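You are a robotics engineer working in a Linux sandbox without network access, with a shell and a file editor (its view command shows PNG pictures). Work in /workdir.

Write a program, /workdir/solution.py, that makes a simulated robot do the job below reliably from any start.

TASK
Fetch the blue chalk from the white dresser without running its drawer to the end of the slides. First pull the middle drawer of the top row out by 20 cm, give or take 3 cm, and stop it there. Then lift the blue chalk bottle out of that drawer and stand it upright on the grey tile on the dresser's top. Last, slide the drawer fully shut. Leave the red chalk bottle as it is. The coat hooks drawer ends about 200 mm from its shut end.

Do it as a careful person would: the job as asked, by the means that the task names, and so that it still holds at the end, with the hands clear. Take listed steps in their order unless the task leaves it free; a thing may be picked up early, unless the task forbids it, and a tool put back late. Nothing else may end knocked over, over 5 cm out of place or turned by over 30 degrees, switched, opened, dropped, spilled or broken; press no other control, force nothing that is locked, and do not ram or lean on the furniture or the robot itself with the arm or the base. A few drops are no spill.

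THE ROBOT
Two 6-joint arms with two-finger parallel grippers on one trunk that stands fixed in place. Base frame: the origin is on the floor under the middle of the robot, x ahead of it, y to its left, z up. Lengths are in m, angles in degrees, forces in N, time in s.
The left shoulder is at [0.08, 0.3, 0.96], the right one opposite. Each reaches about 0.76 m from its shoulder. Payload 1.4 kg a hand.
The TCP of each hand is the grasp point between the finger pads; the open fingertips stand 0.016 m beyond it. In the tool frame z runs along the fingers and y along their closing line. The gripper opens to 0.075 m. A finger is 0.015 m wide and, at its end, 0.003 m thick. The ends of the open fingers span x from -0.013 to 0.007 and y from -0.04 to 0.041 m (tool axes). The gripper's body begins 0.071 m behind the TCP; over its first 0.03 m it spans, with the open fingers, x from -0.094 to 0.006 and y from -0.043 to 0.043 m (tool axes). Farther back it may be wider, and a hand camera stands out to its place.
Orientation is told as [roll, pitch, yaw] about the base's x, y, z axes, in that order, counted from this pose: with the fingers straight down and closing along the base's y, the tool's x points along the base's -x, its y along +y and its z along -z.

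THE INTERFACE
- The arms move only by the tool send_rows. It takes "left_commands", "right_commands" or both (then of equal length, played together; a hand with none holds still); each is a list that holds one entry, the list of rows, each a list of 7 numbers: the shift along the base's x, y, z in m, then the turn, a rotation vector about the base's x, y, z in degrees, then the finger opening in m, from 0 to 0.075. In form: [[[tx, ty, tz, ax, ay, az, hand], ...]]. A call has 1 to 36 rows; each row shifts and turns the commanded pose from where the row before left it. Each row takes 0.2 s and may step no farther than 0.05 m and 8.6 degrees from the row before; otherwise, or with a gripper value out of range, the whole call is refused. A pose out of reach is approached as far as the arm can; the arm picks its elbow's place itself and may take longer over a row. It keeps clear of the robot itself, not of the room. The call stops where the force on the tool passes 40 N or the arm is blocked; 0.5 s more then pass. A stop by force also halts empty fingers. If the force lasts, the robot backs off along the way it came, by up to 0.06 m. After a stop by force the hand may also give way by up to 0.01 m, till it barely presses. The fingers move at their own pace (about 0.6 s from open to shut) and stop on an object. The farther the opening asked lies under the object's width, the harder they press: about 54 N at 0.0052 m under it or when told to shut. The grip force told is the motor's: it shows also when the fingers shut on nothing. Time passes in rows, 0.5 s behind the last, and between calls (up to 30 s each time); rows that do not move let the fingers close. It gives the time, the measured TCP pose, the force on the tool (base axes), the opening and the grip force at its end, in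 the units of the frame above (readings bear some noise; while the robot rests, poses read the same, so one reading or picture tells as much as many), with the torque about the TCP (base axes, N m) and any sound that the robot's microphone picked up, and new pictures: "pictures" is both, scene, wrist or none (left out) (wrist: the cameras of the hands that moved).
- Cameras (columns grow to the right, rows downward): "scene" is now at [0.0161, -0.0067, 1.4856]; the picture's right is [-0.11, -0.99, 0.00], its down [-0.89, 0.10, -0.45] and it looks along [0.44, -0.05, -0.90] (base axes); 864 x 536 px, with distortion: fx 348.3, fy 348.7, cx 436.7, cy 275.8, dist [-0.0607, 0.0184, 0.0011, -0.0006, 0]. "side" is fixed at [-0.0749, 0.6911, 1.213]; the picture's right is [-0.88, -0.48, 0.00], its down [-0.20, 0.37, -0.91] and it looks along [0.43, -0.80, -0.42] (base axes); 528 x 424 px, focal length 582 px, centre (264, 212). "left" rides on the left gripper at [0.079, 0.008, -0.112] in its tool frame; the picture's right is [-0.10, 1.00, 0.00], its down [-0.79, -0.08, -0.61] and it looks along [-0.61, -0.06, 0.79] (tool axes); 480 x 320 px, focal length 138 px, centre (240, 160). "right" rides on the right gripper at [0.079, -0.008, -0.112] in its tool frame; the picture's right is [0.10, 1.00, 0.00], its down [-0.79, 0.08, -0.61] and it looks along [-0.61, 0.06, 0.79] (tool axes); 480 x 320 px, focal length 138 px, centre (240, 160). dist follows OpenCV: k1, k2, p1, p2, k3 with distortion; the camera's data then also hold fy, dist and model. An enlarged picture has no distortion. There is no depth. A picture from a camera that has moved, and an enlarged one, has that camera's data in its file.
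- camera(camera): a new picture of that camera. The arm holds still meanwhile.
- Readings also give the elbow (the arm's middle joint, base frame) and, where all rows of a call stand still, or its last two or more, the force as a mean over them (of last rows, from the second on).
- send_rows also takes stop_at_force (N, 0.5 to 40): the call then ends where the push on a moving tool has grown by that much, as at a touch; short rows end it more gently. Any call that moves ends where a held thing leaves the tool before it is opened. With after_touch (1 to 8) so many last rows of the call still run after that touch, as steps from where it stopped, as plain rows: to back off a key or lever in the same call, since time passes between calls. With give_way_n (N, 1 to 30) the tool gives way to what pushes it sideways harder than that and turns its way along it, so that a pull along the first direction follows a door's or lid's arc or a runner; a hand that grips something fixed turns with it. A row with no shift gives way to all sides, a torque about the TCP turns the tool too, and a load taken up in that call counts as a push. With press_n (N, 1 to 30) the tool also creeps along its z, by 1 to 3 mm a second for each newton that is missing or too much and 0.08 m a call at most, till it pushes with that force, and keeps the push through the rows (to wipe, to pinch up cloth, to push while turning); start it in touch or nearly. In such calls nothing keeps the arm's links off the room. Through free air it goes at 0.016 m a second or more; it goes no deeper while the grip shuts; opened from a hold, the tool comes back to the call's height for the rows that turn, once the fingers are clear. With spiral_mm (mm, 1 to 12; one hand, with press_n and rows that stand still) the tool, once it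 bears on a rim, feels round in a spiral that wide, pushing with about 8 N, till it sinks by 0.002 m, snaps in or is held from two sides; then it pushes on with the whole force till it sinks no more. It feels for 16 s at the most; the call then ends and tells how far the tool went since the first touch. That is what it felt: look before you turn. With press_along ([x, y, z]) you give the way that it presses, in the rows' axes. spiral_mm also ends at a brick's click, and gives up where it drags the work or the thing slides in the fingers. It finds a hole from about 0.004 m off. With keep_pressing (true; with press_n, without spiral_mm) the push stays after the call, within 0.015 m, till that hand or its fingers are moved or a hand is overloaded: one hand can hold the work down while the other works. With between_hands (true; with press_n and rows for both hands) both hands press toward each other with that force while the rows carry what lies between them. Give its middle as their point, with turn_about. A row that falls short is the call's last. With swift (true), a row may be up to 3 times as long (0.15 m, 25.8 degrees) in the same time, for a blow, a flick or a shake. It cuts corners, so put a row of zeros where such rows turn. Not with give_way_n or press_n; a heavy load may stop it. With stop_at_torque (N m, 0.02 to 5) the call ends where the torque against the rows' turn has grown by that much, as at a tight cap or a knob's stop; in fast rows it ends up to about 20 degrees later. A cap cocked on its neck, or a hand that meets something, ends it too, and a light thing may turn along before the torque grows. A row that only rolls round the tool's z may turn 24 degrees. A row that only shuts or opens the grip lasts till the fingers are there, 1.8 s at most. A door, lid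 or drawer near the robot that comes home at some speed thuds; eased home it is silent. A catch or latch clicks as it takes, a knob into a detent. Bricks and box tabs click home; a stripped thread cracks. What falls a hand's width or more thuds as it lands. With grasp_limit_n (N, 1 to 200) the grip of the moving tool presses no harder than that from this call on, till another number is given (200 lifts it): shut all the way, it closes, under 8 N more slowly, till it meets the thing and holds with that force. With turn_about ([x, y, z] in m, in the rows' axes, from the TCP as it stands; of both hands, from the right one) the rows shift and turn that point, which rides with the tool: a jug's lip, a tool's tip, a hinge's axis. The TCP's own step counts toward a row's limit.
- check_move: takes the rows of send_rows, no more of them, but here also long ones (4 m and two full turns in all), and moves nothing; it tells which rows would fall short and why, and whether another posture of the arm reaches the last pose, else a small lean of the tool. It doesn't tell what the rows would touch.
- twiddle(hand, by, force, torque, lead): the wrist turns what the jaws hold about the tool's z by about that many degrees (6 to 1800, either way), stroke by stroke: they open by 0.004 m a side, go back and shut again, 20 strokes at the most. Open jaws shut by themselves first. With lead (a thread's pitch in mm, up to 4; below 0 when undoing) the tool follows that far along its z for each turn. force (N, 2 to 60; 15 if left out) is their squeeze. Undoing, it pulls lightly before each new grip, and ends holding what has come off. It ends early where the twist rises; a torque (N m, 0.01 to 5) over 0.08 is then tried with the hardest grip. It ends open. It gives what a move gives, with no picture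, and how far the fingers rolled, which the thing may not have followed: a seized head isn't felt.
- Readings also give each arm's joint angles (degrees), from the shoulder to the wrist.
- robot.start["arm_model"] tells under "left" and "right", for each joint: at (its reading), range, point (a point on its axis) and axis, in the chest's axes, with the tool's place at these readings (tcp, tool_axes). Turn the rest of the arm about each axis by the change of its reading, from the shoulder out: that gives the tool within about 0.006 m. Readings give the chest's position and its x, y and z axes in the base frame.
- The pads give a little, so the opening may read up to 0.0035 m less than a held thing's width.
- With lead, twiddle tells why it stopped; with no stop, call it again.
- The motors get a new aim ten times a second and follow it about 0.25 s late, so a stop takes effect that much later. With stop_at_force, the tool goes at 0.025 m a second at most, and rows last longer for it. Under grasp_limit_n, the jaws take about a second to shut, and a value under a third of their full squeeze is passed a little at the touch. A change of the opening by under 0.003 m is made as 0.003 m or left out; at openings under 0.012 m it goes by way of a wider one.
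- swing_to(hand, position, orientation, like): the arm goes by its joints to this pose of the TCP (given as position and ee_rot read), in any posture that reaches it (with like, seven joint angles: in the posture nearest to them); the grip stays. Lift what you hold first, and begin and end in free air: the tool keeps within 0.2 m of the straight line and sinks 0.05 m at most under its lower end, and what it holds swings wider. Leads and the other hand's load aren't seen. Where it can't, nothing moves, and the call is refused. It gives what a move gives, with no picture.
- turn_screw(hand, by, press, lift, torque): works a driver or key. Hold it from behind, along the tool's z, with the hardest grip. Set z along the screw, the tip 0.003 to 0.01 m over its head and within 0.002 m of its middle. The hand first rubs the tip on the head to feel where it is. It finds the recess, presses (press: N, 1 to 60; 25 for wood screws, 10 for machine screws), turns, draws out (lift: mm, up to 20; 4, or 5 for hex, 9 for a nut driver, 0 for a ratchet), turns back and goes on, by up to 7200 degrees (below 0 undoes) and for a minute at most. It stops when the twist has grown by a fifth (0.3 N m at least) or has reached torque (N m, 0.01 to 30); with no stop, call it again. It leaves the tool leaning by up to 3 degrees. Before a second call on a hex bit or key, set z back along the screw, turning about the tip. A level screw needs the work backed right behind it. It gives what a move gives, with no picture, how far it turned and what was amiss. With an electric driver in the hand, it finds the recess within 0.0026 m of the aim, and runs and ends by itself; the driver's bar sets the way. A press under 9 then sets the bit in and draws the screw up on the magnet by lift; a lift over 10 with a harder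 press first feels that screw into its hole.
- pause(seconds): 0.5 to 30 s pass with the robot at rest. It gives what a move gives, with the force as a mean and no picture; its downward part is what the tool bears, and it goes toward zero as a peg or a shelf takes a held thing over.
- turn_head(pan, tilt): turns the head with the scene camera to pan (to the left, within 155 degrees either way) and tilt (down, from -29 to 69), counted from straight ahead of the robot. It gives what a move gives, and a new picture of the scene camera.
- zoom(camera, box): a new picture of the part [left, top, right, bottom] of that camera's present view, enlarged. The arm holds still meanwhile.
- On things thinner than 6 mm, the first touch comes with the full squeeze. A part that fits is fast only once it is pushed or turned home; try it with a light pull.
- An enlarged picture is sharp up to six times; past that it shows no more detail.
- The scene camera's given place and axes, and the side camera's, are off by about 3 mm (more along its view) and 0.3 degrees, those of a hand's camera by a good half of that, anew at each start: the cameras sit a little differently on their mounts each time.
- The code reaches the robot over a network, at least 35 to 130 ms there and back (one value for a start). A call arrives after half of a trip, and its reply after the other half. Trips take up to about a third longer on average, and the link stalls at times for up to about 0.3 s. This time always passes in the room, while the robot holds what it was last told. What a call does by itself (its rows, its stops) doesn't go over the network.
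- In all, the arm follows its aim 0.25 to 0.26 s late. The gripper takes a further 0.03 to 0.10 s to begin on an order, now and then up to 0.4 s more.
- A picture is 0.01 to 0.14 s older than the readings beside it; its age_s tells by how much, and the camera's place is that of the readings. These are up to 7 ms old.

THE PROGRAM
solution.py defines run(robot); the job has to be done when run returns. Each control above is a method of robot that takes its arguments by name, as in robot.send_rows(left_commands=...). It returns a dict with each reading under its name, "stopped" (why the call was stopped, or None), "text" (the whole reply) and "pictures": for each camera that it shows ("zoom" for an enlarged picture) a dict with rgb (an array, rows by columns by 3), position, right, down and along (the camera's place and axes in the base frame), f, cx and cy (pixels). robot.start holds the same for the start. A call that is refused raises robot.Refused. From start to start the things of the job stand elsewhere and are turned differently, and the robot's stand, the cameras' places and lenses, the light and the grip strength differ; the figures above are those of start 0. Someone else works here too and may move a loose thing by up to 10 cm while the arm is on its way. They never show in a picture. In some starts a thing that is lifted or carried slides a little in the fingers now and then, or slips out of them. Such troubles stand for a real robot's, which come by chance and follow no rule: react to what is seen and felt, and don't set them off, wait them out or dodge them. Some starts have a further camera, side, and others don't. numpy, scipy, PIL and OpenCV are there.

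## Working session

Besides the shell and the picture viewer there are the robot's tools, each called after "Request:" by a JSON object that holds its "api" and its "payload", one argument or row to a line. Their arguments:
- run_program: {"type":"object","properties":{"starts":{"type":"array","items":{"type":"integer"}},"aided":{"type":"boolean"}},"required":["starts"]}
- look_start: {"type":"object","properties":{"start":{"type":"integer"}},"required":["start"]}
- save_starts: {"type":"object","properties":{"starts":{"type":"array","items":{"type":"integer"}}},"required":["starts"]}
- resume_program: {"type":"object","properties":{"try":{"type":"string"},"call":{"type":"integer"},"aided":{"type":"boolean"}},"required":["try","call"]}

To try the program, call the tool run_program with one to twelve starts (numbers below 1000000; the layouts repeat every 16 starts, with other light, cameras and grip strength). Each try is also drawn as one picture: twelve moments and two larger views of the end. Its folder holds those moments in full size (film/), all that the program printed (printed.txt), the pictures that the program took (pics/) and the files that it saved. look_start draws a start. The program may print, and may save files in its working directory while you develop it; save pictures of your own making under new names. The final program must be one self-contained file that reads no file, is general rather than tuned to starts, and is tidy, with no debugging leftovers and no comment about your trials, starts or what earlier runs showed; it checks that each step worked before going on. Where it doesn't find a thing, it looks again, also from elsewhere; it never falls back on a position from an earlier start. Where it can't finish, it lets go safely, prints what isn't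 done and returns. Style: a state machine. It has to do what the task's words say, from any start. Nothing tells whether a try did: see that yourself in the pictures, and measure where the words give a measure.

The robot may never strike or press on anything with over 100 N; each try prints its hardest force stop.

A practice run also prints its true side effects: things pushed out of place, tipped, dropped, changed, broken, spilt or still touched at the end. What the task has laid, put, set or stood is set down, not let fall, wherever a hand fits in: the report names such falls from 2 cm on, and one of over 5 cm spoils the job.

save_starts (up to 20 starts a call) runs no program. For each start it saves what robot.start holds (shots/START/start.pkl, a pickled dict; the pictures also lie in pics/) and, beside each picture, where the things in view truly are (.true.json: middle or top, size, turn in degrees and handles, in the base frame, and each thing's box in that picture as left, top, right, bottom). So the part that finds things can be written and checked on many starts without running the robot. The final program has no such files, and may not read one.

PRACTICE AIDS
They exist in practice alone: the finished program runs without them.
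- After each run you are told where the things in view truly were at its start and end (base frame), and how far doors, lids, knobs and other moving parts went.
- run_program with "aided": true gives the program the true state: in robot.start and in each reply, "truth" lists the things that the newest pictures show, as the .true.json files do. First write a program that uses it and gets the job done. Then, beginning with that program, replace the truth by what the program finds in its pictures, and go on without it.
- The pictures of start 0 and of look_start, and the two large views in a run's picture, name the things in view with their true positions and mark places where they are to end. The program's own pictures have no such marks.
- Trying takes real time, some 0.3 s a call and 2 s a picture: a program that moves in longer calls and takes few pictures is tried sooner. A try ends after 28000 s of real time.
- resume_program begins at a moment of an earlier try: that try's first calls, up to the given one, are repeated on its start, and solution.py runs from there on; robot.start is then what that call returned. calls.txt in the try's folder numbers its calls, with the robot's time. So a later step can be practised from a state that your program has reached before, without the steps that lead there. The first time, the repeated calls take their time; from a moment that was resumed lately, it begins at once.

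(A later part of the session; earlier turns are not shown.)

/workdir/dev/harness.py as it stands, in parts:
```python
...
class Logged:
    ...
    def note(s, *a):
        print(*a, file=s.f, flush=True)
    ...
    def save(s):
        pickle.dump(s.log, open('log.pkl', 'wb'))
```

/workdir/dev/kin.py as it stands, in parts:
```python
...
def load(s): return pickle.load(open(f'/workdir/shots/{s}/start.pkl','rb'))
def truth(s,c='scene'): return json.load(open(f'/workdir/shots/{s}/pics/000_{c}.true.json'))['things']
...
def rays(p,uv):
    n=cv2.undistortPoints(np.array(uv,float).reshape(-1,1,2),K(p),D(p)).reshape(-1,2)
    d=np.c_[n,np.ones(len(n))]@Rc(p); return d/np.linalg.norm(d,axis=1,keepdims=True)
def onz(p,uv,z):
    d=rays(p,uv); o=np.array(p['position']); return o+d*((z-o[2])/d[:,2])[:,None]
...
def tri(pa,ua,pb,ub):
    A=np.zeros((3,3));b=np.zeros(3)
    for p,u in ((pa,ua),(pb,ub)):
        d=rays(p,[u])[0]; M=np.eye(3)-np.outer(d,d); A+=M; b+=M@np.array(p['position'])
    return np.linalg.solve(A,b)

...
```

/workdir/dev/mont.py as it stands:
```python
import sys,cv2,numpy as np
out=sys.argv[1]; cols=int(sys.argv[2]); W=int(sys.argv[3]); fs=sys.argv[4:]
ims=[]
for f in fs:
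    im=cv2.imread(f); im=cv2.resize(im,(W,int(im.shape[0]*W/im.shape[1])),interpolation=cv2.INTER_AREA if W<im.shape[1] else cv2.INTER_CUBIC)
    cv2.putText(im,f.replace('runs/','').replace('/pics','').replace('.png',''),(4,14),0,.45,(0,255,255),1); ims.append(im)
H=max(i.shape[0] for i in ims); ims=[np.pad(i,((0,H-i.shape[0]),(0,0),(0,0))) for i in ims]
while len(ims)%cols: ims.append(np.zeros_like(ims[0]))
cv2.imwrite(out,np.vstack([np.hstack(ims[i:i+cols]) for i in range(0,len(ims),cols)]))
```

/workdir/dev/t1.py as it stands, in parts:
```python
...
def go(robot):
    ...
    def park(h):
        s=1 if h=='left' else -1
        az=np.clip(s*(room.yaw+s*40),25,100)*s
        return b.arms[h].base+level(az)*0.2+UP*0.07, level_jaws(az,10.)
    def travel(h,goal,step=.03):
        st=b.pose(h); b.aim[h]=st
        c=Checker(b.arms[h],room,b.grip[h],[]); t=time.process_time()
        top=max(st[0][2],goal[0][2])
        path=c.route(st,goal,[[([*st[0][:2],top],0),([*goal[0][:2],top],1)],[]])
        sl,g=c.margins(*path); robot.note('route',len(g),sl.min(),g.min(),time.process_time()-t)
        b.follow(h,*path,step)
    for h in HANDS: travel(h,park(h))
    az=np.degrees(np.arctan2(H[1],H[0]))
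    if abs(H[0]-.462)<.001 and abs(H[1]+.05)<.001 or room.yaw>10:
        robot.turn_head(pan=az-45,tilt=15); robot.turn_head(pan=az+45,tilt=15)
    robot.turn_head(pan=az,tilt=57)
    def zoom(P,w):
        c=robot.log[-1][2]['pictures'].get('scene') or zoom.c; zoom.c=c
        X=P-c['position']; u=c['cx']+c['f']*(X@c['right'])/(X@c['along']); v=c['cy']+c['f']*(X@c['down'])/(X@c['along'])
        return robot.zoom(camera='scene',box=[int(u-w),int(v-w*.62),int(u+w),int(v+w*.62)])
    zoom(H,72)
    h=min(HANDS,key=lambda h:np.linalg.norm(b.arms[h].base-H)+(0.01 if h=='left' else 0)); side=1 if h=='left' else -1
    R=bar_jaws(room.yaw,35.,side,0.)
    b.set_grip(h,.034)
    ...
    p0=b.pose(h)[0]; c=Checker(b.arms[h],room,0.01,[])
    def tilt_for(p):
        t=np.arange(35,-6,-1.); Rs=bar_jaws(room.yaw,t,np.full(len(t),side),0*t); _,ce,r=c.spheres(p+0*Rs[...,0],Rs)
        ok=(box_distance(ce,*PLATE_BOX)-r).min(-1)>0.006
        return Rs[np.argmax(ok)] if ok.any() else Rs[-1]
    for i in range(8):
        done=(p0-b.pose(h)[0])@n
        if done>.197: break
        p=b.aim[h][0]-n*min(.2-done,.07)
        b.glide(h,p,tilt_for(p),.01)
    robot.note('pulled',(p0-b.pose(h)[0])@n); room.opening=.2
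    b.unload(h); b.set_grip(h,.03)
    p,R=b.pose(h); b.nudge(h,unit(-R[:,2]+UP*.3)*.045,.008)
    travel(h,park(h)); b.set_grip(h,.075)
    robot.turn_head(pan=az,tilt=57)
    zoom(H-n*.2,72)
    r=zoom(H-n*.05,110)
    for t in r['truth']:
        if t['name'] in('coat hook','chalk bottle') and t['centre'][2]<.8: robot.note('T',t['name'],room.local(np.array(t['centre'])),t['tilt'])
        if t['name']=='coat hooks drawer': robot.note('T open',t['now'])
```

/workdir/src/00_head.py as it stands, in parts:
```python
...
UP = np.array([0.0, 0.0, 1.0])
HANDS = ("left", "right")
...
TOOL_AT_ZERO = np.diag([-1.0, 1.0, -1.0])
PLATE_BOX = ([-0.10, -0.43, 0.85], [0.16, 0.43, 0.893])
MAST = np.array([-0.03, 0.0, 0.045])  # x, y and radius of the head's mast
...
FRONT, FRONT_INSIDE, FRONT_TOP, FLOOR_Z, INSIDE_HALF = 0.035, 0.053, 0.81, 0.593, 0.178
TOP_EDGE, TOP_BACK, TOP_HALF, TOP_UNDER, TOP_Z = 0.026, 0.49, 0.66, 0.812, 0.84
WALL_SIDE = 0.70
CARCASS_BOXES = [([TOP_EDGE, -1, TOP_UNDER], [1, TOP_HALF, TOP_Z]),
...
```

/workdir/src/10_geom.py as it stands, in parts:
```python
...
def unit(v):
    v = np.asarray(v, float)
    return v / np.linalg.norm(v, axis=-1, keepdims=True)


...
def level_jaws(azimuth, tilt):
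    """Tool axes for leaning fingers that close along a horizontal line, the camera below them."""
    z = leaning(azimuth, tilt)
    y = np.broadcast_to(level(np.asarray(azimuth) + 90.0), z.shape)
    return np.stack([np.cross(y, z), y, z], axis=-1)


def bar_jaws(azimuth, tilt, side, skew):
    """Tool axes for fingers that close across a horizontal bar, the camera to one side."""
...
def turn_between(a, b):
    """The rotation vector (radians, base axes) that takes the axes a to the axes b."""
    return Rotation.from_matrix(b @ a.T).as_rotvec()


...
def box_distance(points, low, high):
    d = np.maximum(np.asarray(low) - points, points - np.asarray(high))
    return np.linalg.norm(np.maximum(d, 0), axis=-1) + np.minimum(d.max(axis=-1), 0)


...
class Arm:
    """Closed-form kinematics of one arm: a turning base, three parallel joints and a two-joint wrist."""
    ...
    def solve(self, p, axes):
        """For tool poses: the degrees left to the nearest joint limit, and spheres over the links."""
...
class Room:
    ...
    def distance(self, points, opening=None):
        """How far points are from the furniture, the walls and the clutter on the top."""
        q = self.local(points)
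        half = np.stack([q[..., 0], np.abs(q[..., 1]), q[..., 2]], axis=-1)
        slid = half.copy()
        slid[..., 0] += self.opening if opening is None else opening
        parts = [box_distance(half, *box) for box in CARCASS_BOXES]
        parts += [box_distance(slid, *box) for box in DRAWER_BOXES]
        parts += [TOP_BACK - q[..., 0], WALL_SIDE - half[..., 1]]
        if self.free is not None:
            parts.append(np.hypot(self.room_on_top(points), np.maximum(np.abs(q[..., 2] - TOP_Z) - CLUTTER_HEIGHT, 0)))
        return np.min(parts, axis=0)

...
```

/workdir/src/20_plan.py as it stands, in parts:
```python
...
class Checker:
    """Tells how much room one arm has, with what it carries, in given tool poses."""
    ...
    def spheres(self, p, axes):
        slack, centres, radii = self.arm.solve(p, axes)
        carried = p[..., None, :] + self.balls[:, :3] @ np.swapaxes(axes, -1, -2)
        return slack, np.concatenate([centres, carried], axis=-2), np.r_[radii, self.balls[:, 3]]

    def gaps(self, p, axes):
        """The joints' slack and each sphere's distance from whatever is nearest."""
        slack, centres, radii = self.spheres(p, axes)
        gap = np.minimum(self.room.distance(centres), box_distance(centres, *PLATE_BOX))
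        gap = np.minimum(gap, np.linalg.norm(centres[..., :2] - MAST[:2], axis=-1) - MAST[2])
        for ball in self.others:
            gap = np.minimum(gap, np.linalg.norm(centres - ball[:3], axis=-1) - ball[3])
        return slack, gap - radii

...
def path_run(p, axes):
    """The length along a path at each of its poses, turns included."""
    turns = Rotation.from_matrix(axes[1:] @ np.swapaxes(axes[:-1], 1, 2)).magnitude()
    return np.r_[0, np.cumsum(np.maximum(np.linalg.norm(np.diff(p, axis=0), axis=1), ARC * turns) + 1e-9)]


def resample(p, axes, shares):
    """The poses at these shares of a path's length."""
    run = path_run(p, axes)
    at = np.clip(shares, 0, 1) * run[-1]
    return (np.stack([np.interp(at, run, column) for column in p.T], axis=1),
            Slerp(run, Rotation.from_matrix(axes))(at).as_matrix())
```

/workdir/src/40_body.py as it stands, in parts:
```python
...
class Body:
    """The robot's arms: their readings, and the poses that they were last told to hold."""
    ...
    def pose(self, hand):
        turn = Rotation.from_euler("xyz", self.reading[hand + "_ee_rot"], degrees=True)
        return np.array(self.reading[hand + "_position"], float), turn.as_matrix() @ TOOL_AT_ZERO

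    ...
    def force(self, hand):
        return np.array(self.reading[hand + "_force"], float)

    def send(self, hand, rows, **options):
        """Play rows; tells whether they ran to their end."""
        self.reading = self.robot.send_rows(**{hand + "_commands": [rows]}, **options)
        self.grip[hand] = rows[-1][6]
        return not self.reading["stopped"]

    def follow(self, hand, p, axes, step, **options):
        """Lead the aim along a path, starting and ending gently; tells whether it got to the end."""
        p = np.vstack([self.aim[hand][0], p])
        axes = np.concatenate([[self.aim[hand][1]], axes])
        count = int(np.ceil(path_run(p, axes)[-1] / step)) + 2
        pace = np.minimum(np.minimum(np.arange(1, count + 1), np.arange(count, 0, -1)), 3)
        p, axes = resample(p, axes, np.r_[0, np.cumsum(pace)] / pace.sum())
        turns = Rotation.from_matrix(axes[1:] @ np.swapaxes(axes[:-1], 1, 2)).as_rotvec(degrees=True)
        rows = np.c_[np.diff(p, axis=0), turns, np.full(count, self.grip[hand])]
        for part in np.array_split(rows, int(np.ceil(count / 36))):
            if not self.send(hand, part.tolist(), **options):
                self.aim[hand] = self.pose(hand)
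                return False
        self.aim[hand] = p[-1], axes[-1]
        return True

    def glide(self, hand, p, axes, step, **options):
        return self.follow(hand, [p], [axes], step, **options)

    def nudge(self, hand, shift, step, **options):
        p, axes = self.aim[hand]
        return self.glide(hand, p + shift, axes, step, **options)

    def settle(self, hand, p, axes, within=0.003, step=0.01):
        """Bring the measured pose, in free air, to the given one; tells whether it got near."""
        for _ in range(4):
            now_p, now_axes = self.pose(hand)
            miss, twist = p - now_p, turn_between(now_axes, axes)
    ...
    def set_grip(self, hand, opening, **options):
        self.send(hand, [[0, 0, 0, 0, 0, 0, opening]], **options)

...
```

View /workdir/dev/a.png

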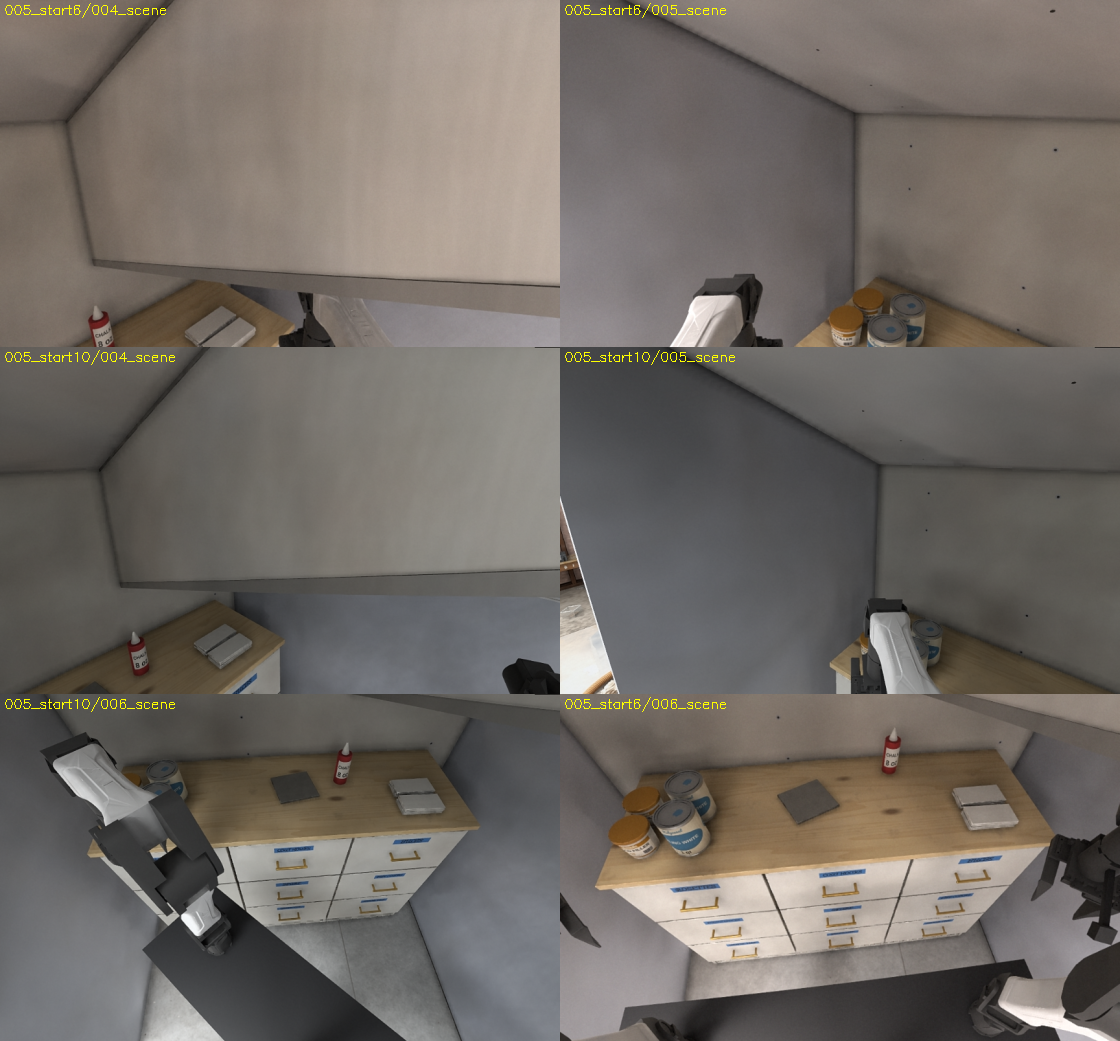

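```bash
cd /workdir; python3 -c "
import sys; sys.path.insert(0,'dev')
from kin import *
np.set_printoptions(precision=3,suppress=True)
L=pickle.load(open('runs/005_start6/log.pkl','rb'))
for i in range(13,27):
    r=L[i][2]
    if 'right_force' in r: print(i,r['right_ft_torque'],r['right_joint angles'])
def frame(s):
    d=[t for t in truth(s) if t['name']=='coat hooks drawer'][0]; n=-np.array(d['axis']); n/=np.linalg.norm(n)
    return np.array(d['handles'][0])*[1,1,0],np.c_[n,np.cross([0,0,1],n),[0,0,1]]
def multi(obs):
    A=np.zeros((3,3));b=np.zeros(3)
    for s,u in obs.items():
        p=load(s)['pictures']['scene']; o,F=frame(s); d=rays(p,[u])[0]@F; M=np.eye(3)-np.outer(d,d); A+=M; b+=M@((p['position']-o)@F)
    return np.linalg.solve(A,b)
print('bulkhead corner',multi({4:(688,133),5:(610,20),6:(503,42),7:(461,41),8:(541,82),9:(471,87),10:(404,38),11:(628,62),12:(461,109),15:(588,70)}))
for s,u in ((8,(863,165)),(8,(863,192)),(12,(863,212)),(12,(863,252)),(10,(863,37)),(10,(863,85))):
    p=load(s)['pictures']['scene']; o,F=frame(s); d=rays(p,[u])[0]@F; c=(p['position']-o)@F
    print(s,u,[c+d*(l-c[1])/d[1] for l in (-.28,-.35)])
p=load(10)['pictures']['scene'];o,F=frame(10)
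print('top',(onz(p,[(532,99),(622,192),(18,372)],.84)-o)@F,'wall foot',(onz(p,[(564,316),(708,535)],0)-o)@F)
p=load(1)['pictures']['scene'];o,F=frame(1)
print('wall foot',(onz(p,[(1100-864,345),(1078-864,412),(1526-864,375),(1540-864,460)],0)-o)@F)
p=load(10)['pictures']['side']; print('plate',onz(p,np.array([(1657-1440,802-480),(1641-1440,935-480)])*424/480,.893))
"
cat > dev/t2.py <<'EOF'
def run(robot):
    b=Body(robot); rng=np.random.default_rng(0); out=[]
    for h in HANDS:
      s=1 if h=='left' else -1
      for k in range(130):
        p0,R0=b.pose(h)
        mid=np.array([rng.uniform(.33,.4),s*rng.uniform(0,.35),rng.uniform(.7,1.0)])
        g=np.array([rng.uniform(.1,.25),s*rng.uniform(-.1,.5),rng.uniform(.66,1.05)])
        R=bar_jaws(s*rng.uniform(-10,50),rng.uniform(0,45),s,0.) if k%2 else level_jaws(s*rng.uniform(-80,50),rng.uniform(0,70))
        rows=[[*((mid-p0)/6),*np.degrees(turn_between(R0,R)/6),.03]]*6+[[*((g-mid)/30),0,0,0,.03]]*30
        try: t=robot.check_move(**{h+'_commands':[np.array(rows).tolist()]})['text']
        except robot.Refused as e: t='refused '+str(e)
        out.append((h,mid,g,R,t))
    pickle.dump(out,open('probe.pkl','wb'))
EOF
cat src/00_head.py src/10_geom.py src/20_plan.py src/40_body.py dev/harness.py dev/t2.py > solution.py
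```

```text
13 [-0.04, -0.04, -0.03] [43.8, 55.6, 0.0, 100.5, -2.9, 113.1, -51.4]
14 [0.23, 0.17, -0.39] [43.9, 55.7, 0.0, 100.2, -2.7, 113.0, -48.9]
16 [-0.18, 0.07, 0.0] [48.1, 52.5, 0.0, 111.4, -14.2, 115.8, -46.6]
17 [0.07, 0.11, 0.17] [57.1, 48.4, 0.0, 121.4, -14.6, 120.4, -37.1]
18 [0.0, -0.35, 0.03] [60.5, 43.7, 0.0, 121.9, -0.7, 111.9, -30.0]
19 [0.11, -0.21, -0.19] [60.8, 42.3, 0.0, 120.3, 7.7, 104.7, -28.1]
20 [0.13, -0.44, -0.26] [60.7, 42.0, 0.0, 119.7, 10.2, 101.9, -27.9]
21 [0.15, -0.4, -0.2] [60.7, 42.0, 0.0, 119.6, 10.7, 101.6, -27.8]
22 [0.09, -0.41, -0.22] [60.7, 42.0, 0.0, 119.6, 10.7, 101.6, -27.8]
23 [0.1, -0.37, -0.24] [60.7, 42.0, 0.0, 119.6, 10.7, 101.5, -27.8]
24 [0.0, 0.14, -0.09] [60.0, 42.1, 0.0, 119.5, 10.2, 102.6, -27.9]
25 [0.03, 0.12, -0.05] [60.0, 42.1, 0.0, 119.1, 8.9, 103.4, -28.5]
26 [0.07, 0.08, 0.02] [61.0, 34.1, 0.0, 120.5, 16.0, 103.7, -27.9]
bulkhead corner [ 0.421 -0.239  1.119]
8 (863, 165) [array([-0.274, -0.28 ,  1.364]), array([-0.222, -0.35 ,  1.329])]
8 (863, 192) [array([-0.287, -0.28 ,  1.353]), array([-0.239, -0.35 ,  1.315])]
12 (863, 212) [array([-0.418, -0.28 ,  1.408]), array([-0.383, -0.35 ,  1.376])]
12 (863, 252) [array([-0.431, -0.28 ,  1.394]), array([-0.4  , -0.35 ,  1.357])]
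10 (863, 37) [array([-0.383, -0.28 ,  1.405]), array([-0.353, -0.35 ,  1.386])]
10 (863, 85) [array([-0.401, -0.28 ,  1.384]), array([-0.375, -0.35 ,  1.361])]
top [[ 0.503 -0.683  0.84 ]
 [ 0.023 -0.666  0.84 ]
 [ 0.023  0.661  0.84 ]] wall foot [[ 0.132 -0.81   0.   ]
 [-0.762 -0.8    0.   ]]
wall foot [[ 0.039  0.773  0.   ]
 [-0.212  0.764  0.   ]
 [ 0.08  -0.801  0.   ]
 [-0.212 -0.799  0.   ]]
plate [[ 0.103  0.427  0.893]
 [-0.126  0.423  0.893]]
```

Request:
{"api": "run_program", "payload": {
  "starts": [13],
  "aided": true
}}

```text
start 13: the program ran to its end; ended at 21 s after 260 calls; force stops 0; side effects: none; picture: runs/006_start13/film.png
truly, at the start (base frame, m): coat hooks drawer middle [0.647, -0.05, 0.645], slid to 0.0 (shut 0.0, open 0.32); floor tile middle [0.62, -0.051, 0.844], turned 53.0 degrees; paint tin middle [0.611, 0.371, 0.901], turned -92.0 degrees; chalk bottle middle [0.67, -0.23, 0.92], turned -90.0 degrees; wood filler tub middle [0.61, 0.512, 0.882], turned -88.0 degrees; wall tile middle [0.596, -0.528, 0.85], turned -89.0 degrees; wall tile middle [0.596, -0.53, 0.864], turned -91.0 degrees; wall tile middle [0.596, -0.529, 0.843], turned -90.0 degrees; wall tile middle [0.596, -0.531, 0.857], turned -91.0 degrees; paint tin middle [0.734, 0.37, 0.901], turned -86.0 degrees; rosettes drawer middle [0.647, 0.386, 0.645], slid to 0.0 (shut 0.0, open 0.32); wall tile middle [0.686, -0.529, 0.857], turned -94.0 degrees; wall tile middle [0.685, -0.531, 0.864], turned -89.0 degrees; wall tile middle [0.686, -0.528, 0.85], turned -87.0 degrees; wood filler tub middle [0.729, 0.512, 0.882], turned -86.0 degrees; bulbs drawer middle [0.647, -0.486, 0.645], slid to 0.0 (shut 0.0, open 0.32)
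truly, at the end (base frame, m): coat hooks drawer middle [0.647, -0.05, 0.645], slid to 0.0 (shut 0.0, open 0.32); floor tile middle [0.62, -0.051, 0.844], turned 53.0 degrees; paint tin middle [0.611, 0.371, 0.901], turned -92.0 degrees; chalk bottle middle [0.67, -0.23, 0.92], turned -90.0 degrees; wood filler tub middle [0.61, 0.512, 0.882], turned -88.0 degrees; wall tile middle [0.596, -0.528, 0.85], turned -89.0 degrees; wall tile middle [0.596, -0.53, 0.864], turned -91.0 degrees; wall tile middle [0.596, -0.529, 0.843], turned -90.0 degrees; wall tile middle [0.596, -0.531, 0.857], turned -91.0 degrees; paint tin middle [0.734, 0.37, 0.901], turned -86.0 degrees; rosettes drawer middle [0.647, 0.386, 0.645], slid to 0.0 (shut 0.0, open 0.32); wall tile middle [0.686, -0.529, 0.857], turned -94.0 degrees; wall tile middle [0.685, -0.531, 0.864], turned -89.0 degrees; wall tile middle [0.686, -0.528, 0.85], turned -87.0 degrees; wood filler tub middle [0.729, 0.512, 0.882], turned -86.0 degrees; bulbs drawer middle [0.647, -0.486, 0.645], slid to 0.0 (shut 0.0, open 0.32)
truly, parts that move: coat hooks drawer slides from 0 (shut) to 320 (open) mm: 0 at the start, 0 to 0 on the way, 0 at the end; rosettes drawer slides from 0 (shut) to 320 (open) mm: 0 at the start, 0 to 0 on the way, 0 at the end; bulbs drawer slides from 0 (shut) to 320 (open) mm: 0 at the start, 0 to 0 on the way, 0 at the end
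```

```bash
cd /workdir; cat > dev/pr.py <<'EOF'
exec(open('src/00_head.py').read()+open('src/10_geom.py').read()+open('src/20_plan.py').read())
import pickle,re,collections
np.set_printoptions(precision=3,suppress=True,linewidth=200)
d=pickle.load(open(f'shots/13/start.pkl','rb'))
arms={h:Arm(d['arm_model'][h],np.array([0,0,.96])) for h in HANDS}
out=pickle.load(open('runs/006_start13/probe.pkl','rb')); why=collections.Counter(); S=[]
for h,mid,g,R,t in out:
    m=re.search(r'\(row (\d+): ([^;]*);',t)
    if not m: why[t[:30]]+=1; S.append((h,g,R,'ok')); continue
    k=int(m[1]); why[m[2]]+=1
    if k>7: S.append((h,mid+(g-mid)*(k-6.5)/30,R,m[2]))
print(why)
rows=[]
for h,p,R,w in S:
    c=Checker(arms[h],None,.03,[]); sl,ce,r=c.spheres(p,R)
    g=box_distance(ce,*PLATE_BOX)-r; i=g.argmin()
    rows.append((w,g[i],i,sl,ce[i]*[1,1 if h=='left' else -1,1],p*[1,1 if h=='left' else -1,1],ce,r,h))
for w in set(r[0] for r in rows):
    rr=[r for r in rows if r[0]==w]; print(w,len(rr),'gap pct',np.percentile([r[1] for r in rr],[0,10,50,90,100]),'slack',np.percentile([r[3] for r in rr],[0,10,50,90,100]))
    if 'body' in w:
        by=collections.defaultdict(list)
        for r in rr: by[r[2]].append(r)
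        for i in sorted(by): print('  sphere',i,len(by[i]),(np.sort([r[1] for r in by[i]])*1e3).round(0).astype(int))
        for r in sorted(rr,key=lambda r:-r[1])[:8]: print('   ',round(r[1],3),r[2],r[4],'tcp',r[5],'cam',r[6][-4])
EOF
python3 dev/pr.py
cat > dev/t3.py <<'EOF'
def run(robot):
    robot=Logged(robot); b=Body(robot)
    b.glide('left',np.array([.3,.3,.95]),level_jaws(0.,20.),.03)
    b.glide('left',np.array([.42,.1,1.0]),level_jaws(-50.,85.),.03,pictures='wrist')
    robot.camera(camera='left')
    b.glide('left',np.array([.3,.05,1.05]),level_jaws(-70.,85.),.03,pictures='wrist')
    robot.turn_head(pan=-50,tilt=30)
    robot.save()
EOF
cat src/00_head.py src/10_geom.py src/20_plan.py src/40_body.py dev/harness.py dev/t3.py > solution.py
```

```text
Counter({"the arm would meet the robot's body": 158, 'every row is in reach': 71, 'joint 4 at its end (1 is at the shoulder)': 15, 'joint 6 at its end (1 is at the shoulder)': 12, 'joint 3 at its end (1 is at the shoulder)': 2, 'joint 4, 6 at its end (1 is at the shoulder)': 1, 'joint 3, 6 at its end (1 is at the shoulder)': 1})
joint 3 at its end (1 is at the shoulder) 2 gap pct [-0.034 -0.033 -0.028 -0.024 -0.023] slack [-1.697 -1.587 -1.149 -0.71  -0.6  ]
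ok 71 gap pct [-0.015 -0.001  0.058  0.115  0.141] slack [-1.095  4.327 16.988 30.833 50.666]
joint 4 at its end (1 is at the shoulder) 13 gap pct [0.046 0.06  0.103 0.123 0.139] slack [-2.657 -2.246 -0.497  0.303  0.429]
joint 3, 6 at its end (1 is at the shoulder) 1 gap pct [0.002 0.002 0.002 0.002 0.002] slack [-2.387 -2.387 -2.387 -2.387 -2.387]
joint 4, 6 at its end (1 is at the shoulder) 1 gap pct [0.013 0.013 0.013 0.013 0.013] slack [-0.978 -0.978 -0.978 -0.978 -0.978]
joint 6 at its end (1 is at the shoulder) 12 gap pct [-0.009 -0.007  0.026  0.067  0.081] slack [-3.1   -2.325 -1.775 -0.785 -0.65 ]
the arm would meet the robot's body 158 gap pct [-0.045 -0.033 -0.001  0.025  0.053] slack [-0.762  4.979 24.033 46.437 63.376]
  sphere 2 5 [-14 -10  -6  -3  26]
  sphere 3 4 [-25 -23  -8  -2]
  sphere 9 5 [ 2  5  6 11 26]
  sphere 10 1 [42]
  sphere 11 5 [-2  0  0  4 11]
  sphere 12 3 [-5  2  5]
  sphere 16 7 [-1  9  9 12 17 18 23]
  sphere 18 1 [1]
  sphere 19 2 [0 4]
  sphere 20 3 [ 3  3 53]
  sphere 21 4 [ 0  2  5 33]
  sphere 22 4 [-5  2  8 11]
  sphere 25 2 [-5 -3]
  sphere 26 9 [-2  2  3  5  8 11 13 16 20]
  sphere 28 2 [0 1]
  sphere 32 3 [0 4 6]
  sphere 33 2 [-14  -7]
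  sphere 34 6 [-18 -17   0  13  29  33]
  sphere 36 88 [-45 -44 -44 -44 -44 -43 -43 -43 -42 -42 -42 -41 -41 -40 -36 -35 -33 -33 -32 -31 -31 -29 -27 -26 -26 -25 -23 -23 -22 -22 -21 -21 -20 -19 -18 -18 -18 -17 -16 -15 -15 -15 -14 -13 -13 -12 -11 -11 -11
 -11 -10 -10 -10  -7  -6  -5  -5  -3  -2  -2   0   1   1   2   2   4   6   7   8   9   9   9  10  12  13  16  16  18  24  31  31  35  38  39  40  46  46  53]
  sphere 39 2 [-19  17]
    0.053 36 [0.12  0.241 0.97 ] tcp [0.246 0.288 0.903] cam [ 0.12  -0.241  0.97 ]
    0.053 20 [0.216 0.338 0.92 ] tcp [0.222 0.319 0.91 ] cam [0.118 0.275 1.009]
    0.046 36 [0.126 0.336 0.963] tcp [0.214 0.34  0.842] cam [ 0.126 -0.336  0.963]
    0.046 36 [0.115 0.24  0.963] tcp [0.263 0.236 0.987] cam [ 0.115 -0.24   0.963]
    0.042 10 [0.186 0.382 0.938] tcp [0.207 0.39  0.941] cam [0.127 0.467 1.042]
    0.04 36 [0.132 0.255 0.957] tcp [0.264 0.238 0.888] cam [0.132 0.255 0.957]
    0.039 36 [0.172 0.085 0.788] tcp [0.319 0.103 0.764] cam [0.172 0.085 0.788]
    0.038 36 [0.139 0.276 0.955] tcp [0.256 0.227 0.876] cam [ 0.139 -0.276  0.955]
```

Request:
{"api": "run_program", "payload": {
  "starts": [12],
  "aided": true
}}

```text
start 12: the program ran to its end; ended at 9 s after 5 calls; force stops 0; side effects: none; picture: runs/007_start12/film.png
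truly, at the start (base frame, m): coat hooks drawer middle [0.747, 0.05, 0.645], slid to 0.0 (shut 0.0, open 0.32); floor tile middle [0.655, 0.222, 0.844], turned -79.0 degrees; wall tile middle [0.696, -0.43, 0.864], turned -91.0 degrees; wall tile middle [0.696, -0.428, 0.85], turned -89.0 degrees; wall tile middle [0.696, -0.431, 0.857], turned -91.0 degrees; wall tile middle [0.696, -0.429, 0.843], turned -90.0 degrees; paint tin middle [0.711, 0.471, 0.901], turned -92.0 degrees; wall tile middle [0.785, -0.431, 0.864], turned -89.0 degrees; wall tile middle [0.786, -0.429, 0.857], turned -94.0 degrees; wall tile middle [0.786, -0.428, 0.85], turned -87.0 degrees; chalk bottle middle [0.77, -0.125, 0.92], turned -90.0 degrees; wall tile middle [0.786, -0.432, 0.843], turned -94.0 degrees; bulbs drawer middle [0.747, -0.386, 0.645], slid to 0.0 (shut 0.0, open 0.32); wood filler tub middle [0.71, 0.612, 0.882], turned -88.0 degrees
truly, at the end (base frame, m): coat hooks drawer middle [0.747, 0.05, 0.645], slid to 0.0 (shut 0.0, open 0.32); floor tile middle [0.655, 0.222, 0.844], turned -79.0 degrees; wall tile middle [0.696, -0.43, 0.864], turned -91.0 degrees; wall tile middle [0.696, -0.428, 0.85], turned -89.0 degrees; wall tile middle [0.696, -0.431, 0.857], turned -91.0 degrees; wall tile middle [0.696, -0.429, 0.843], turned -90.0 degrees; wall tile middle [0.785, -0.431, 0.864], turned -89.0 degrees; wall tile middle [0.786, -0.429, 0.857], turned -94.0 degrees; wall tile middle [0.786, -0.428, 0.85], turned -87.0 degrees; chalk bottle middle [0.77, -0.125, 0.92], turned -90.0 degrees; wall tile middle [0.786, -0.432, 0.843], turned -94.0 degrees; bulbs drawer middle [0.747, -0.386, 0.645], slid to 0.0 (shut 0.0, open 0.32)
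truly, parts that move: coat hooks drawer slides from 0 (shut) to 320 (open) mm: 0 at the start, 0 to 0 on the way, 0 at the end; bulbs drawer slides from 0 (shut) to 320 (open) mm: 0 at the start, 0 to 0 on the way, 0 at the end
```

```bash
cd /workdir; python3 dev/mont.py dev/a.png 3 480 $(ls runs/007_start12/pics/*_left.png | sed -n '2p;4p') $(ls runs/007_start12/pics/*_scene.png | sed -n 2p)
cat >> dev/pr.py <<'EOF'
print('--- camera sphere at body stops')
for r in sorted([r for r in rows if 'body' in r[0] and r[2]==36],key=lambda r:r[4][2]):
    if r[1]>0.008 or r[1]<-0.03: print(round(r[1]*1e3),r[4],'C',r[6][35-3]*[1,1 if r[8]=='left' else -1,1], 'others',np.sort(np.delete(box_distance(r[6],*PLATE_BOX)-r[7],[36,37,38,39]))[0].round(3))
EOF
python3 dev/pr.py | sed -n '/--- camera/,$p' | awk 'NR%2==0' | cut -c1-100
```

```text
39 [0.172 0.085 0.788] C [0.268 0.097 0.876] others 0.043
31 [0.171 0.363 0.797] C [0.277 0.3   0.841] others 0.057
18 [0.184 0.085 0.816] C [0.287 0.151 0.864] others 0.079
9 [0.171 0.374 0.819] C [0.222 0.318 0.926] others 0.029
12 [0.18  0.213 0.82 ] C [0.287 0.246 0.889] others 0.072
16 [0.2   0.296 0.852] C [0.228 0.168 0.845] others 0.032
-41 [0.136 0.174 0.867] C [0.214 0.068 0.862] others -0.002
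-44 [0.115 0.05  0.87 ] C [0.24  0.025 0.903] others 0.033
-33 [0.151 0.015 0.87 ] C [0.222 0.059 0.972] others 0.043
-45 [0.13  0.298 0.871] C [0.22  0.203 0.866] others 0.005
-44 [ 0.063 -0.024  0.873] C [ 0.123 -0.009  0.989] others 0.018
-43 [0.117 0.248 0.874] C [0.222 0.239 0.952] others 0.036
-42 [0.111 0.196 0.875] C [0.241 0.177 0.872] others 0.027
-41 [0.14  0.128 0.876] C [0.269 0.152 0.869] others 0.053
-35 [0.122 0.153 0.882] C [0.223 0.071 0.875] others 0.012
-32 [0.108 0.201 0.885] C [0.229 0.247 0.905] others 0.016
13 [0.181 0.409 0.924] C [0.218 0.284 0.917] others 0.014
16 [0.139 0.293 0.933] C [0.233 0.356 0.999] others 0.055
38 [0.139 0.276 0.955] C [0.253 0.229 0.999] others 0.067
46 [0.115 0.24  0.963] C [0.18  0.238 1.077] others 0.123
53 [0.12  0.241 0.97 ] C [0.232 0.282 1.026] others 0.067
```

View /workdir/dev/a.png

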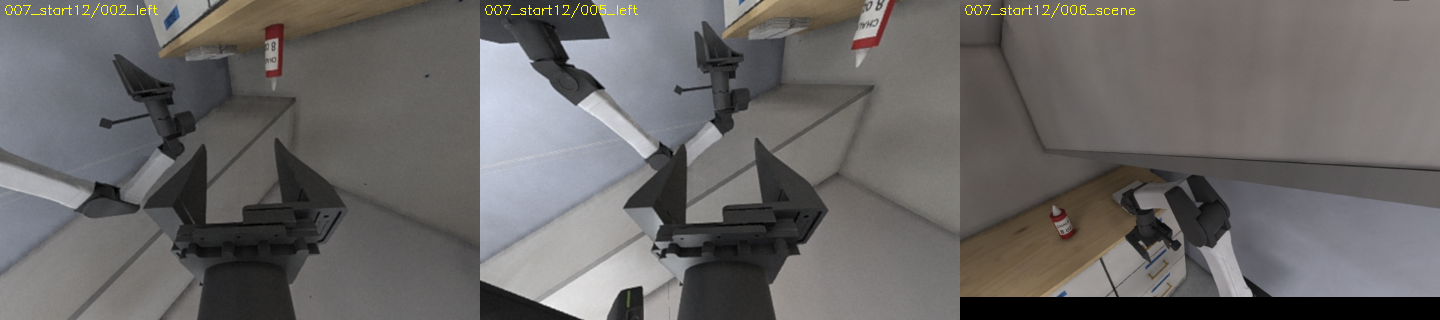

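```bash
cd /workdir; python3 -c "
import sys; sys.path.insert(0,'dev')
from kin import *
np.set_printoptions(precision=3,suppress=True)
L=pickle.load(open('runs/007_start12/log.pkl','rb'))
a=L[2][2]['pictures']['left']; b=L[4][2]['pictures']['left']; s=L[5][2]['pictures']['scene']; o=np.array([.562,.05,0])
print(tri(a,(296,97),s,(153,268))-o,tri(b,(393,86),s,(153,268))-o)
def plane(p,u,v):
    d=rays(p,[u,v]); n=np.cross(*d); return n/np.linalg.norm(n),p['position']-o
for pl in (plane(a,(296,97),(50,319)),plane(b,(393,86),(45,319))):
  for pt in ((400,290),(600,315),(800,345),(800,300)):
    d=rays(s,[pt])[0]; c=s['position']-o; print(pt,c+d*((pl[1]-c)@pl[0])/(d@pl[0]))
"
cat > dev/pr2.py <<'EOF'
exec(open('dev/pr.py').read().split('for w in set')[0])
from scipy.optimize import minimize
B=[r for r in rows if 'body' in r[0]]; O=[r for r in rows if r[0]=='ok']
def gap(r,x):
    ce=r[6]*[1,1 if r[8]=='left' else -1,1]; rad=r[7]
    g=box_distance(ce,[-.1,-x[1],x[2]],[x[0],x[1],x[3]])-rad
    ped=np.hypot(np.hypot(ce[:,0]-x[6],ce[:,1]-.3),np.maximum(np.abs(ce[:,2]-(x[5]+.86)/2)-(x[5]-.86)/2,0))-x[4]-rad
    S=np.array([.06,.3,.96]); E=ce[8]; S=S+unit((E-S)*[1,1,0])*.02*np.sign(1); t=np.clip((ce-S)@(E-S)/((E-S)@(E-S)),0,1); up=np.linalg.norm(ce-S-t[:,None]*(E-S),axis=1)-x[7]-rad
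    return np.array([g.min(),ped[9:].min(),up[9:].min()]),g.argmin()
def cost(x): return sum(np.log1p((gap(r,x)[0].min()/.005)**2) for r in B)+sum(np.log1p((min(gap(r,x)[0].min(),0)/.005)**2) for r in O)
x=minimize(cost,[.165,.45,.8,.86,.045,.96,.06,.04],method='Powell').x; print(x)
G=np.array([gap(r,x)[0] for r in B]); print(np.percentile(G.min(1),[0,5,25,50,75,95,100]),np.bincount(G.argmin(1)))
by=collections.defaultdict(list)
for r,g in zip(B,G): by[(g.argmin(),gap(r,x)[1] if g.argmin()==0 else 0)].append(round(g.min()*1e3))
print({(int(k[0]),int(k[1])):sorted(v) if len(v)<12 else np.percentile(v,[0,25,50,75,100]) for k,v in sorted(by.items())})
print(np.sort([gap(r,x)[0].min() for r in O])[:6])
EOF
python3 dev/pr2.py | tail -4
```

```text
[ 0.518 -0.268  1.089] [ 0.519 -0.27   1.088]
(400, 290) [-0.372 -0.286  1.379]
(600, 315) [-0.518 -0.284  1.424]
(800, 345) [-0.589 -0.282  1.445]
(800, 300) [-0.585 -0.296  1.456]
(400, 290) [-0.423 -0.238  1.423]
(600, 315) [-0.528 -0.232  1.458]
(800, 345) [-0.576 -0.228  1.474]
(800, 300) [-0.573 -0.236  1.482]
[ 0.162  0.482  0.816  0.851  0.06   0.962  0.059 -0.146]
[-0.027 -0.014 -0.005  0.001  0.014  0.024  0.046] [124  34]
{(0, 2): [-3], (0, 3): [6], (0, 10): [19], (0, 11): [6], (0, 12): [18, 18, 21, 22, 22, 23, 23, 28], (0, 15): [22], (0, 16): [-5, 8, 12, 12, 14, 14], (0, 18): [0, 11], (0, 19): [10, 19, 20, 46], (0, 20): [12, 21], (0, 21): [1, 14, 15, 15, 19, 20, 24, 25], (0, 22): [19, 22, 22, 24, 24, 24], (0, 25): [18], (0, 26): [-1, 1, 4, 17, 18], (0, 28): [5, 19], (0, 34): [-2, -1, 0, 1, 4, 7], (0, 36): array([-21.  ,  -9.25,  -3.5 ,   0.  ,  18.  ]), (0, 38): [-8], (1, 0): array([-27.  ,  -5.75,   1.  ,   4.75,  28.  ])}
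[-0.016 -0.004  0.003  0.006  0.008  0.011]
```

```bash
cd /workdir; python3 - <<'EOF'
s=open('src/00_head.py').read()
s=s.replace("PLATE_BOX = ([-0.10, -0.43, 0.85], [0.16, 0.43, 0.893])","PLATE_BOX = ([-0.10, -0.46, 0.80], [0.162, 0.46, 0.872])\nPEDESTAL_RADIUS = 0.06")
s=s.replace("0.026, 0.49, 0.66, 0.812, 0.84\nWALL_SIDE = 0.70","0.026, 0.50, 0.665, 0.812, 0.84\nWALL_SIDE = 0.76\nSOFFIT_SIDE, SOFFIT_Z, SOFFIT_SLOPE = -0.26, 1.255, 0.33  # the sloping ceiling over the right part")
open('src/00_head.py','w').write(s)
s=open('src/10_geom.py').read()
s=s.replace("""        parts += [TOP_BACK - q[..., 0], WALL_SIDE - half[..., 1]]
""","""        under = (SOFFIT_Z - SOFFIT_SLOPE * q[..., 0] - q[..., 2]) / np.hypot(1, SOFFIT_SLOPE)
        parts += [TOP_BACK - q[..., 0], WALL_SIDE - half[..., 1], np.maximum(under, q[..., 1] - SOFFIT_SIDE)]
""")
open('src/10_geom.py','w').write(s)
s=open('src/20_plan.py').read()
s=s.replace("""        for ball in self.others:""","""        carried = slice(-len(self.balls), None)
        from_base = np.linalg.norm(centres[..., carried, :2] - self.arm.base[:2], axis=-1)
        gap[..., carried] = np.minimum(gap[..., carried], from_base - PEDESTAL_RADIUS)
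        for ball in self.others:""")
open('src/20_plan.py','w').write(s)
s=open('src/40_body.py').read()
a=s.index("    def send(self"); b=s.index("    def glide(")
s=s[:a]+'''    def send(self, hand, rows, **options):
        """Play rows; tells whether they ran to their end."""
        self.reading = self.robot.send_rows(**{hand + "_commands": [rows]}, **options)
        self.grip[hand] = rows[-1][6]
        return not self.reading["stopped"] and "out of reach" not in self.reading["text"]

    def rows(self, hand, p, axes, step):
        """Rows that lead the aim along a path, starting and ending gently."""
        p = np.vstack([self.aim[hand][0], p])
        axes = np.concatenate([[self.aim[hand][1]], axes])
        count = int(np.ceil(path_run(p, axes)[-1] / step)) + 2
        pace = np.minimum(np.minimum(np.arange(1, count + 1), np.arange(count, 0, -1)), 3)
        p, axes = resample(p, axes, np.r_[0, np.cumsum(pace)] / pace.sum())
        turns = Rotation.from_matrix(axes[1:] @ np.swapaxes(axes[:-1], 1, 2)).as_rotvec(degrees=True)
        return np.c_[np.diff(p, axis=0), turns, np.full(count, self.grip[hand])]

    def can_follow(self, hand, p, axes):
        """Whether the robot itself finds the whole path within reach."""
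        length = path_run(np.vstack([self.aim[hand][0], p]), np.concatenate([[self.aim[hand][1]], axes]))[-1]
        rows = self.rows(hand, p, axes, max(length / 32, 0.02))
        return "fall short" not in self.robot.check_move(**{hand + "_commands": [rows.tolist()]})["text"]

    def follow(self, hand, p, axes, step, **options):
        """Move along a path; tells whether the hand got to its end."""
        rows = self.rows(hand, p, axes, step)
        for part in np.array_split(rows, int(np.ceil(len(rows) / 36))):
            if not self.send(hand, part.tolist(), **options):
                self.aim[hand] = self.pose(hand)
                return False
        self.aim[hand] = p[-1], axes[-1]
        return True

'''+s[b:]
open('src/40_body.py','w').write(s)
s=open('dev/t1.py').read()
s=s.replace("*0.2+UP*0.07","*0.24").replace("        robot.turn_head(pan=az-45,tilt=15); robot.turn_head(pan=az+45,tilt=15)\n","        pass\n")
s=s.replace("    for h in HANDS: travel(h,park(h))","""    for h in HANDS:
        p,R=b.pose(h); base=b.arms[h].base
        b.glide(h,base+unit((p-base)*[1,1,0])*.25,R,.03); travel(h,park(h))""")
a=s.index("    def tilt_for"); b=s.index("    travel(h,park(h)); b.set_grip")
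s=s[:a]+'''    def tilt_for(p,margin=0.):
        t=np.arange(35,-6,-1.); Rs=bar_jaws(room.yaw,t,np.full(len(t),side),0*t); _,ce,r=c.spheres(p+0*Rs[...,0],Rs)
        ok=(box_distance(ce,*PLATE_BOX)-r).min(-1)>margin
        return t[np.argmax(ok)] if ok.any() else t[-1]
    J=lambda t:bar_jaws(room.yaw,t,side,0.)
    b.nudge(h,-n*.07,.008)
    lag=(b.pose(h)[0]-b.aim[h][0])@n; robot.note('T lag',lag,b.force(h)@n)
    t=max(tilt_for(p0-n*(.2+1.5*lag+.003)),13-250*lag); robot.note('tilt',t)
    b.glide(h,b.aim[h][0]-n*.06,J(t),.01)
    for i in range(8):
        done=(p0-b.pose(h)[0])@n-.0004*(b.force(h)@n)
        if done>.196: break
        p=b.aim[h][0]-n*min(.2-done,.07)
        while not b.can_follow(h,[p],[J(t)]) and t>-4: t-=2
        if t<=-4: break
        b.glide(h,p,J(t),.008)
    robot.note('T pulled',(p0-b.pose(h)[0])@n,b.force(h)@n,t); room.opening=.2
    p,R=b.pose(h); t=max(min(tilt_for(p,.003),30),15); b.glide(h,p,J(t),.008); robot.note('T unloaded',(p0-b.pose(h)[0])@n,b.force(h)@n,t)
    b.set_grip(h,.028)
    p,R=b.pose(h); b.nudge(h,unit(-R[:,2]+UP*.5)*.045,.008)
'''+s[b:]
open('dev/t1.py','w').write(s)
EOF
cat src/00_head.py src/10_geom.py src/20_plan.py src/40_body.py dev/harness.py dev/t1.py > solution.py
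```

```text
(no output)
```

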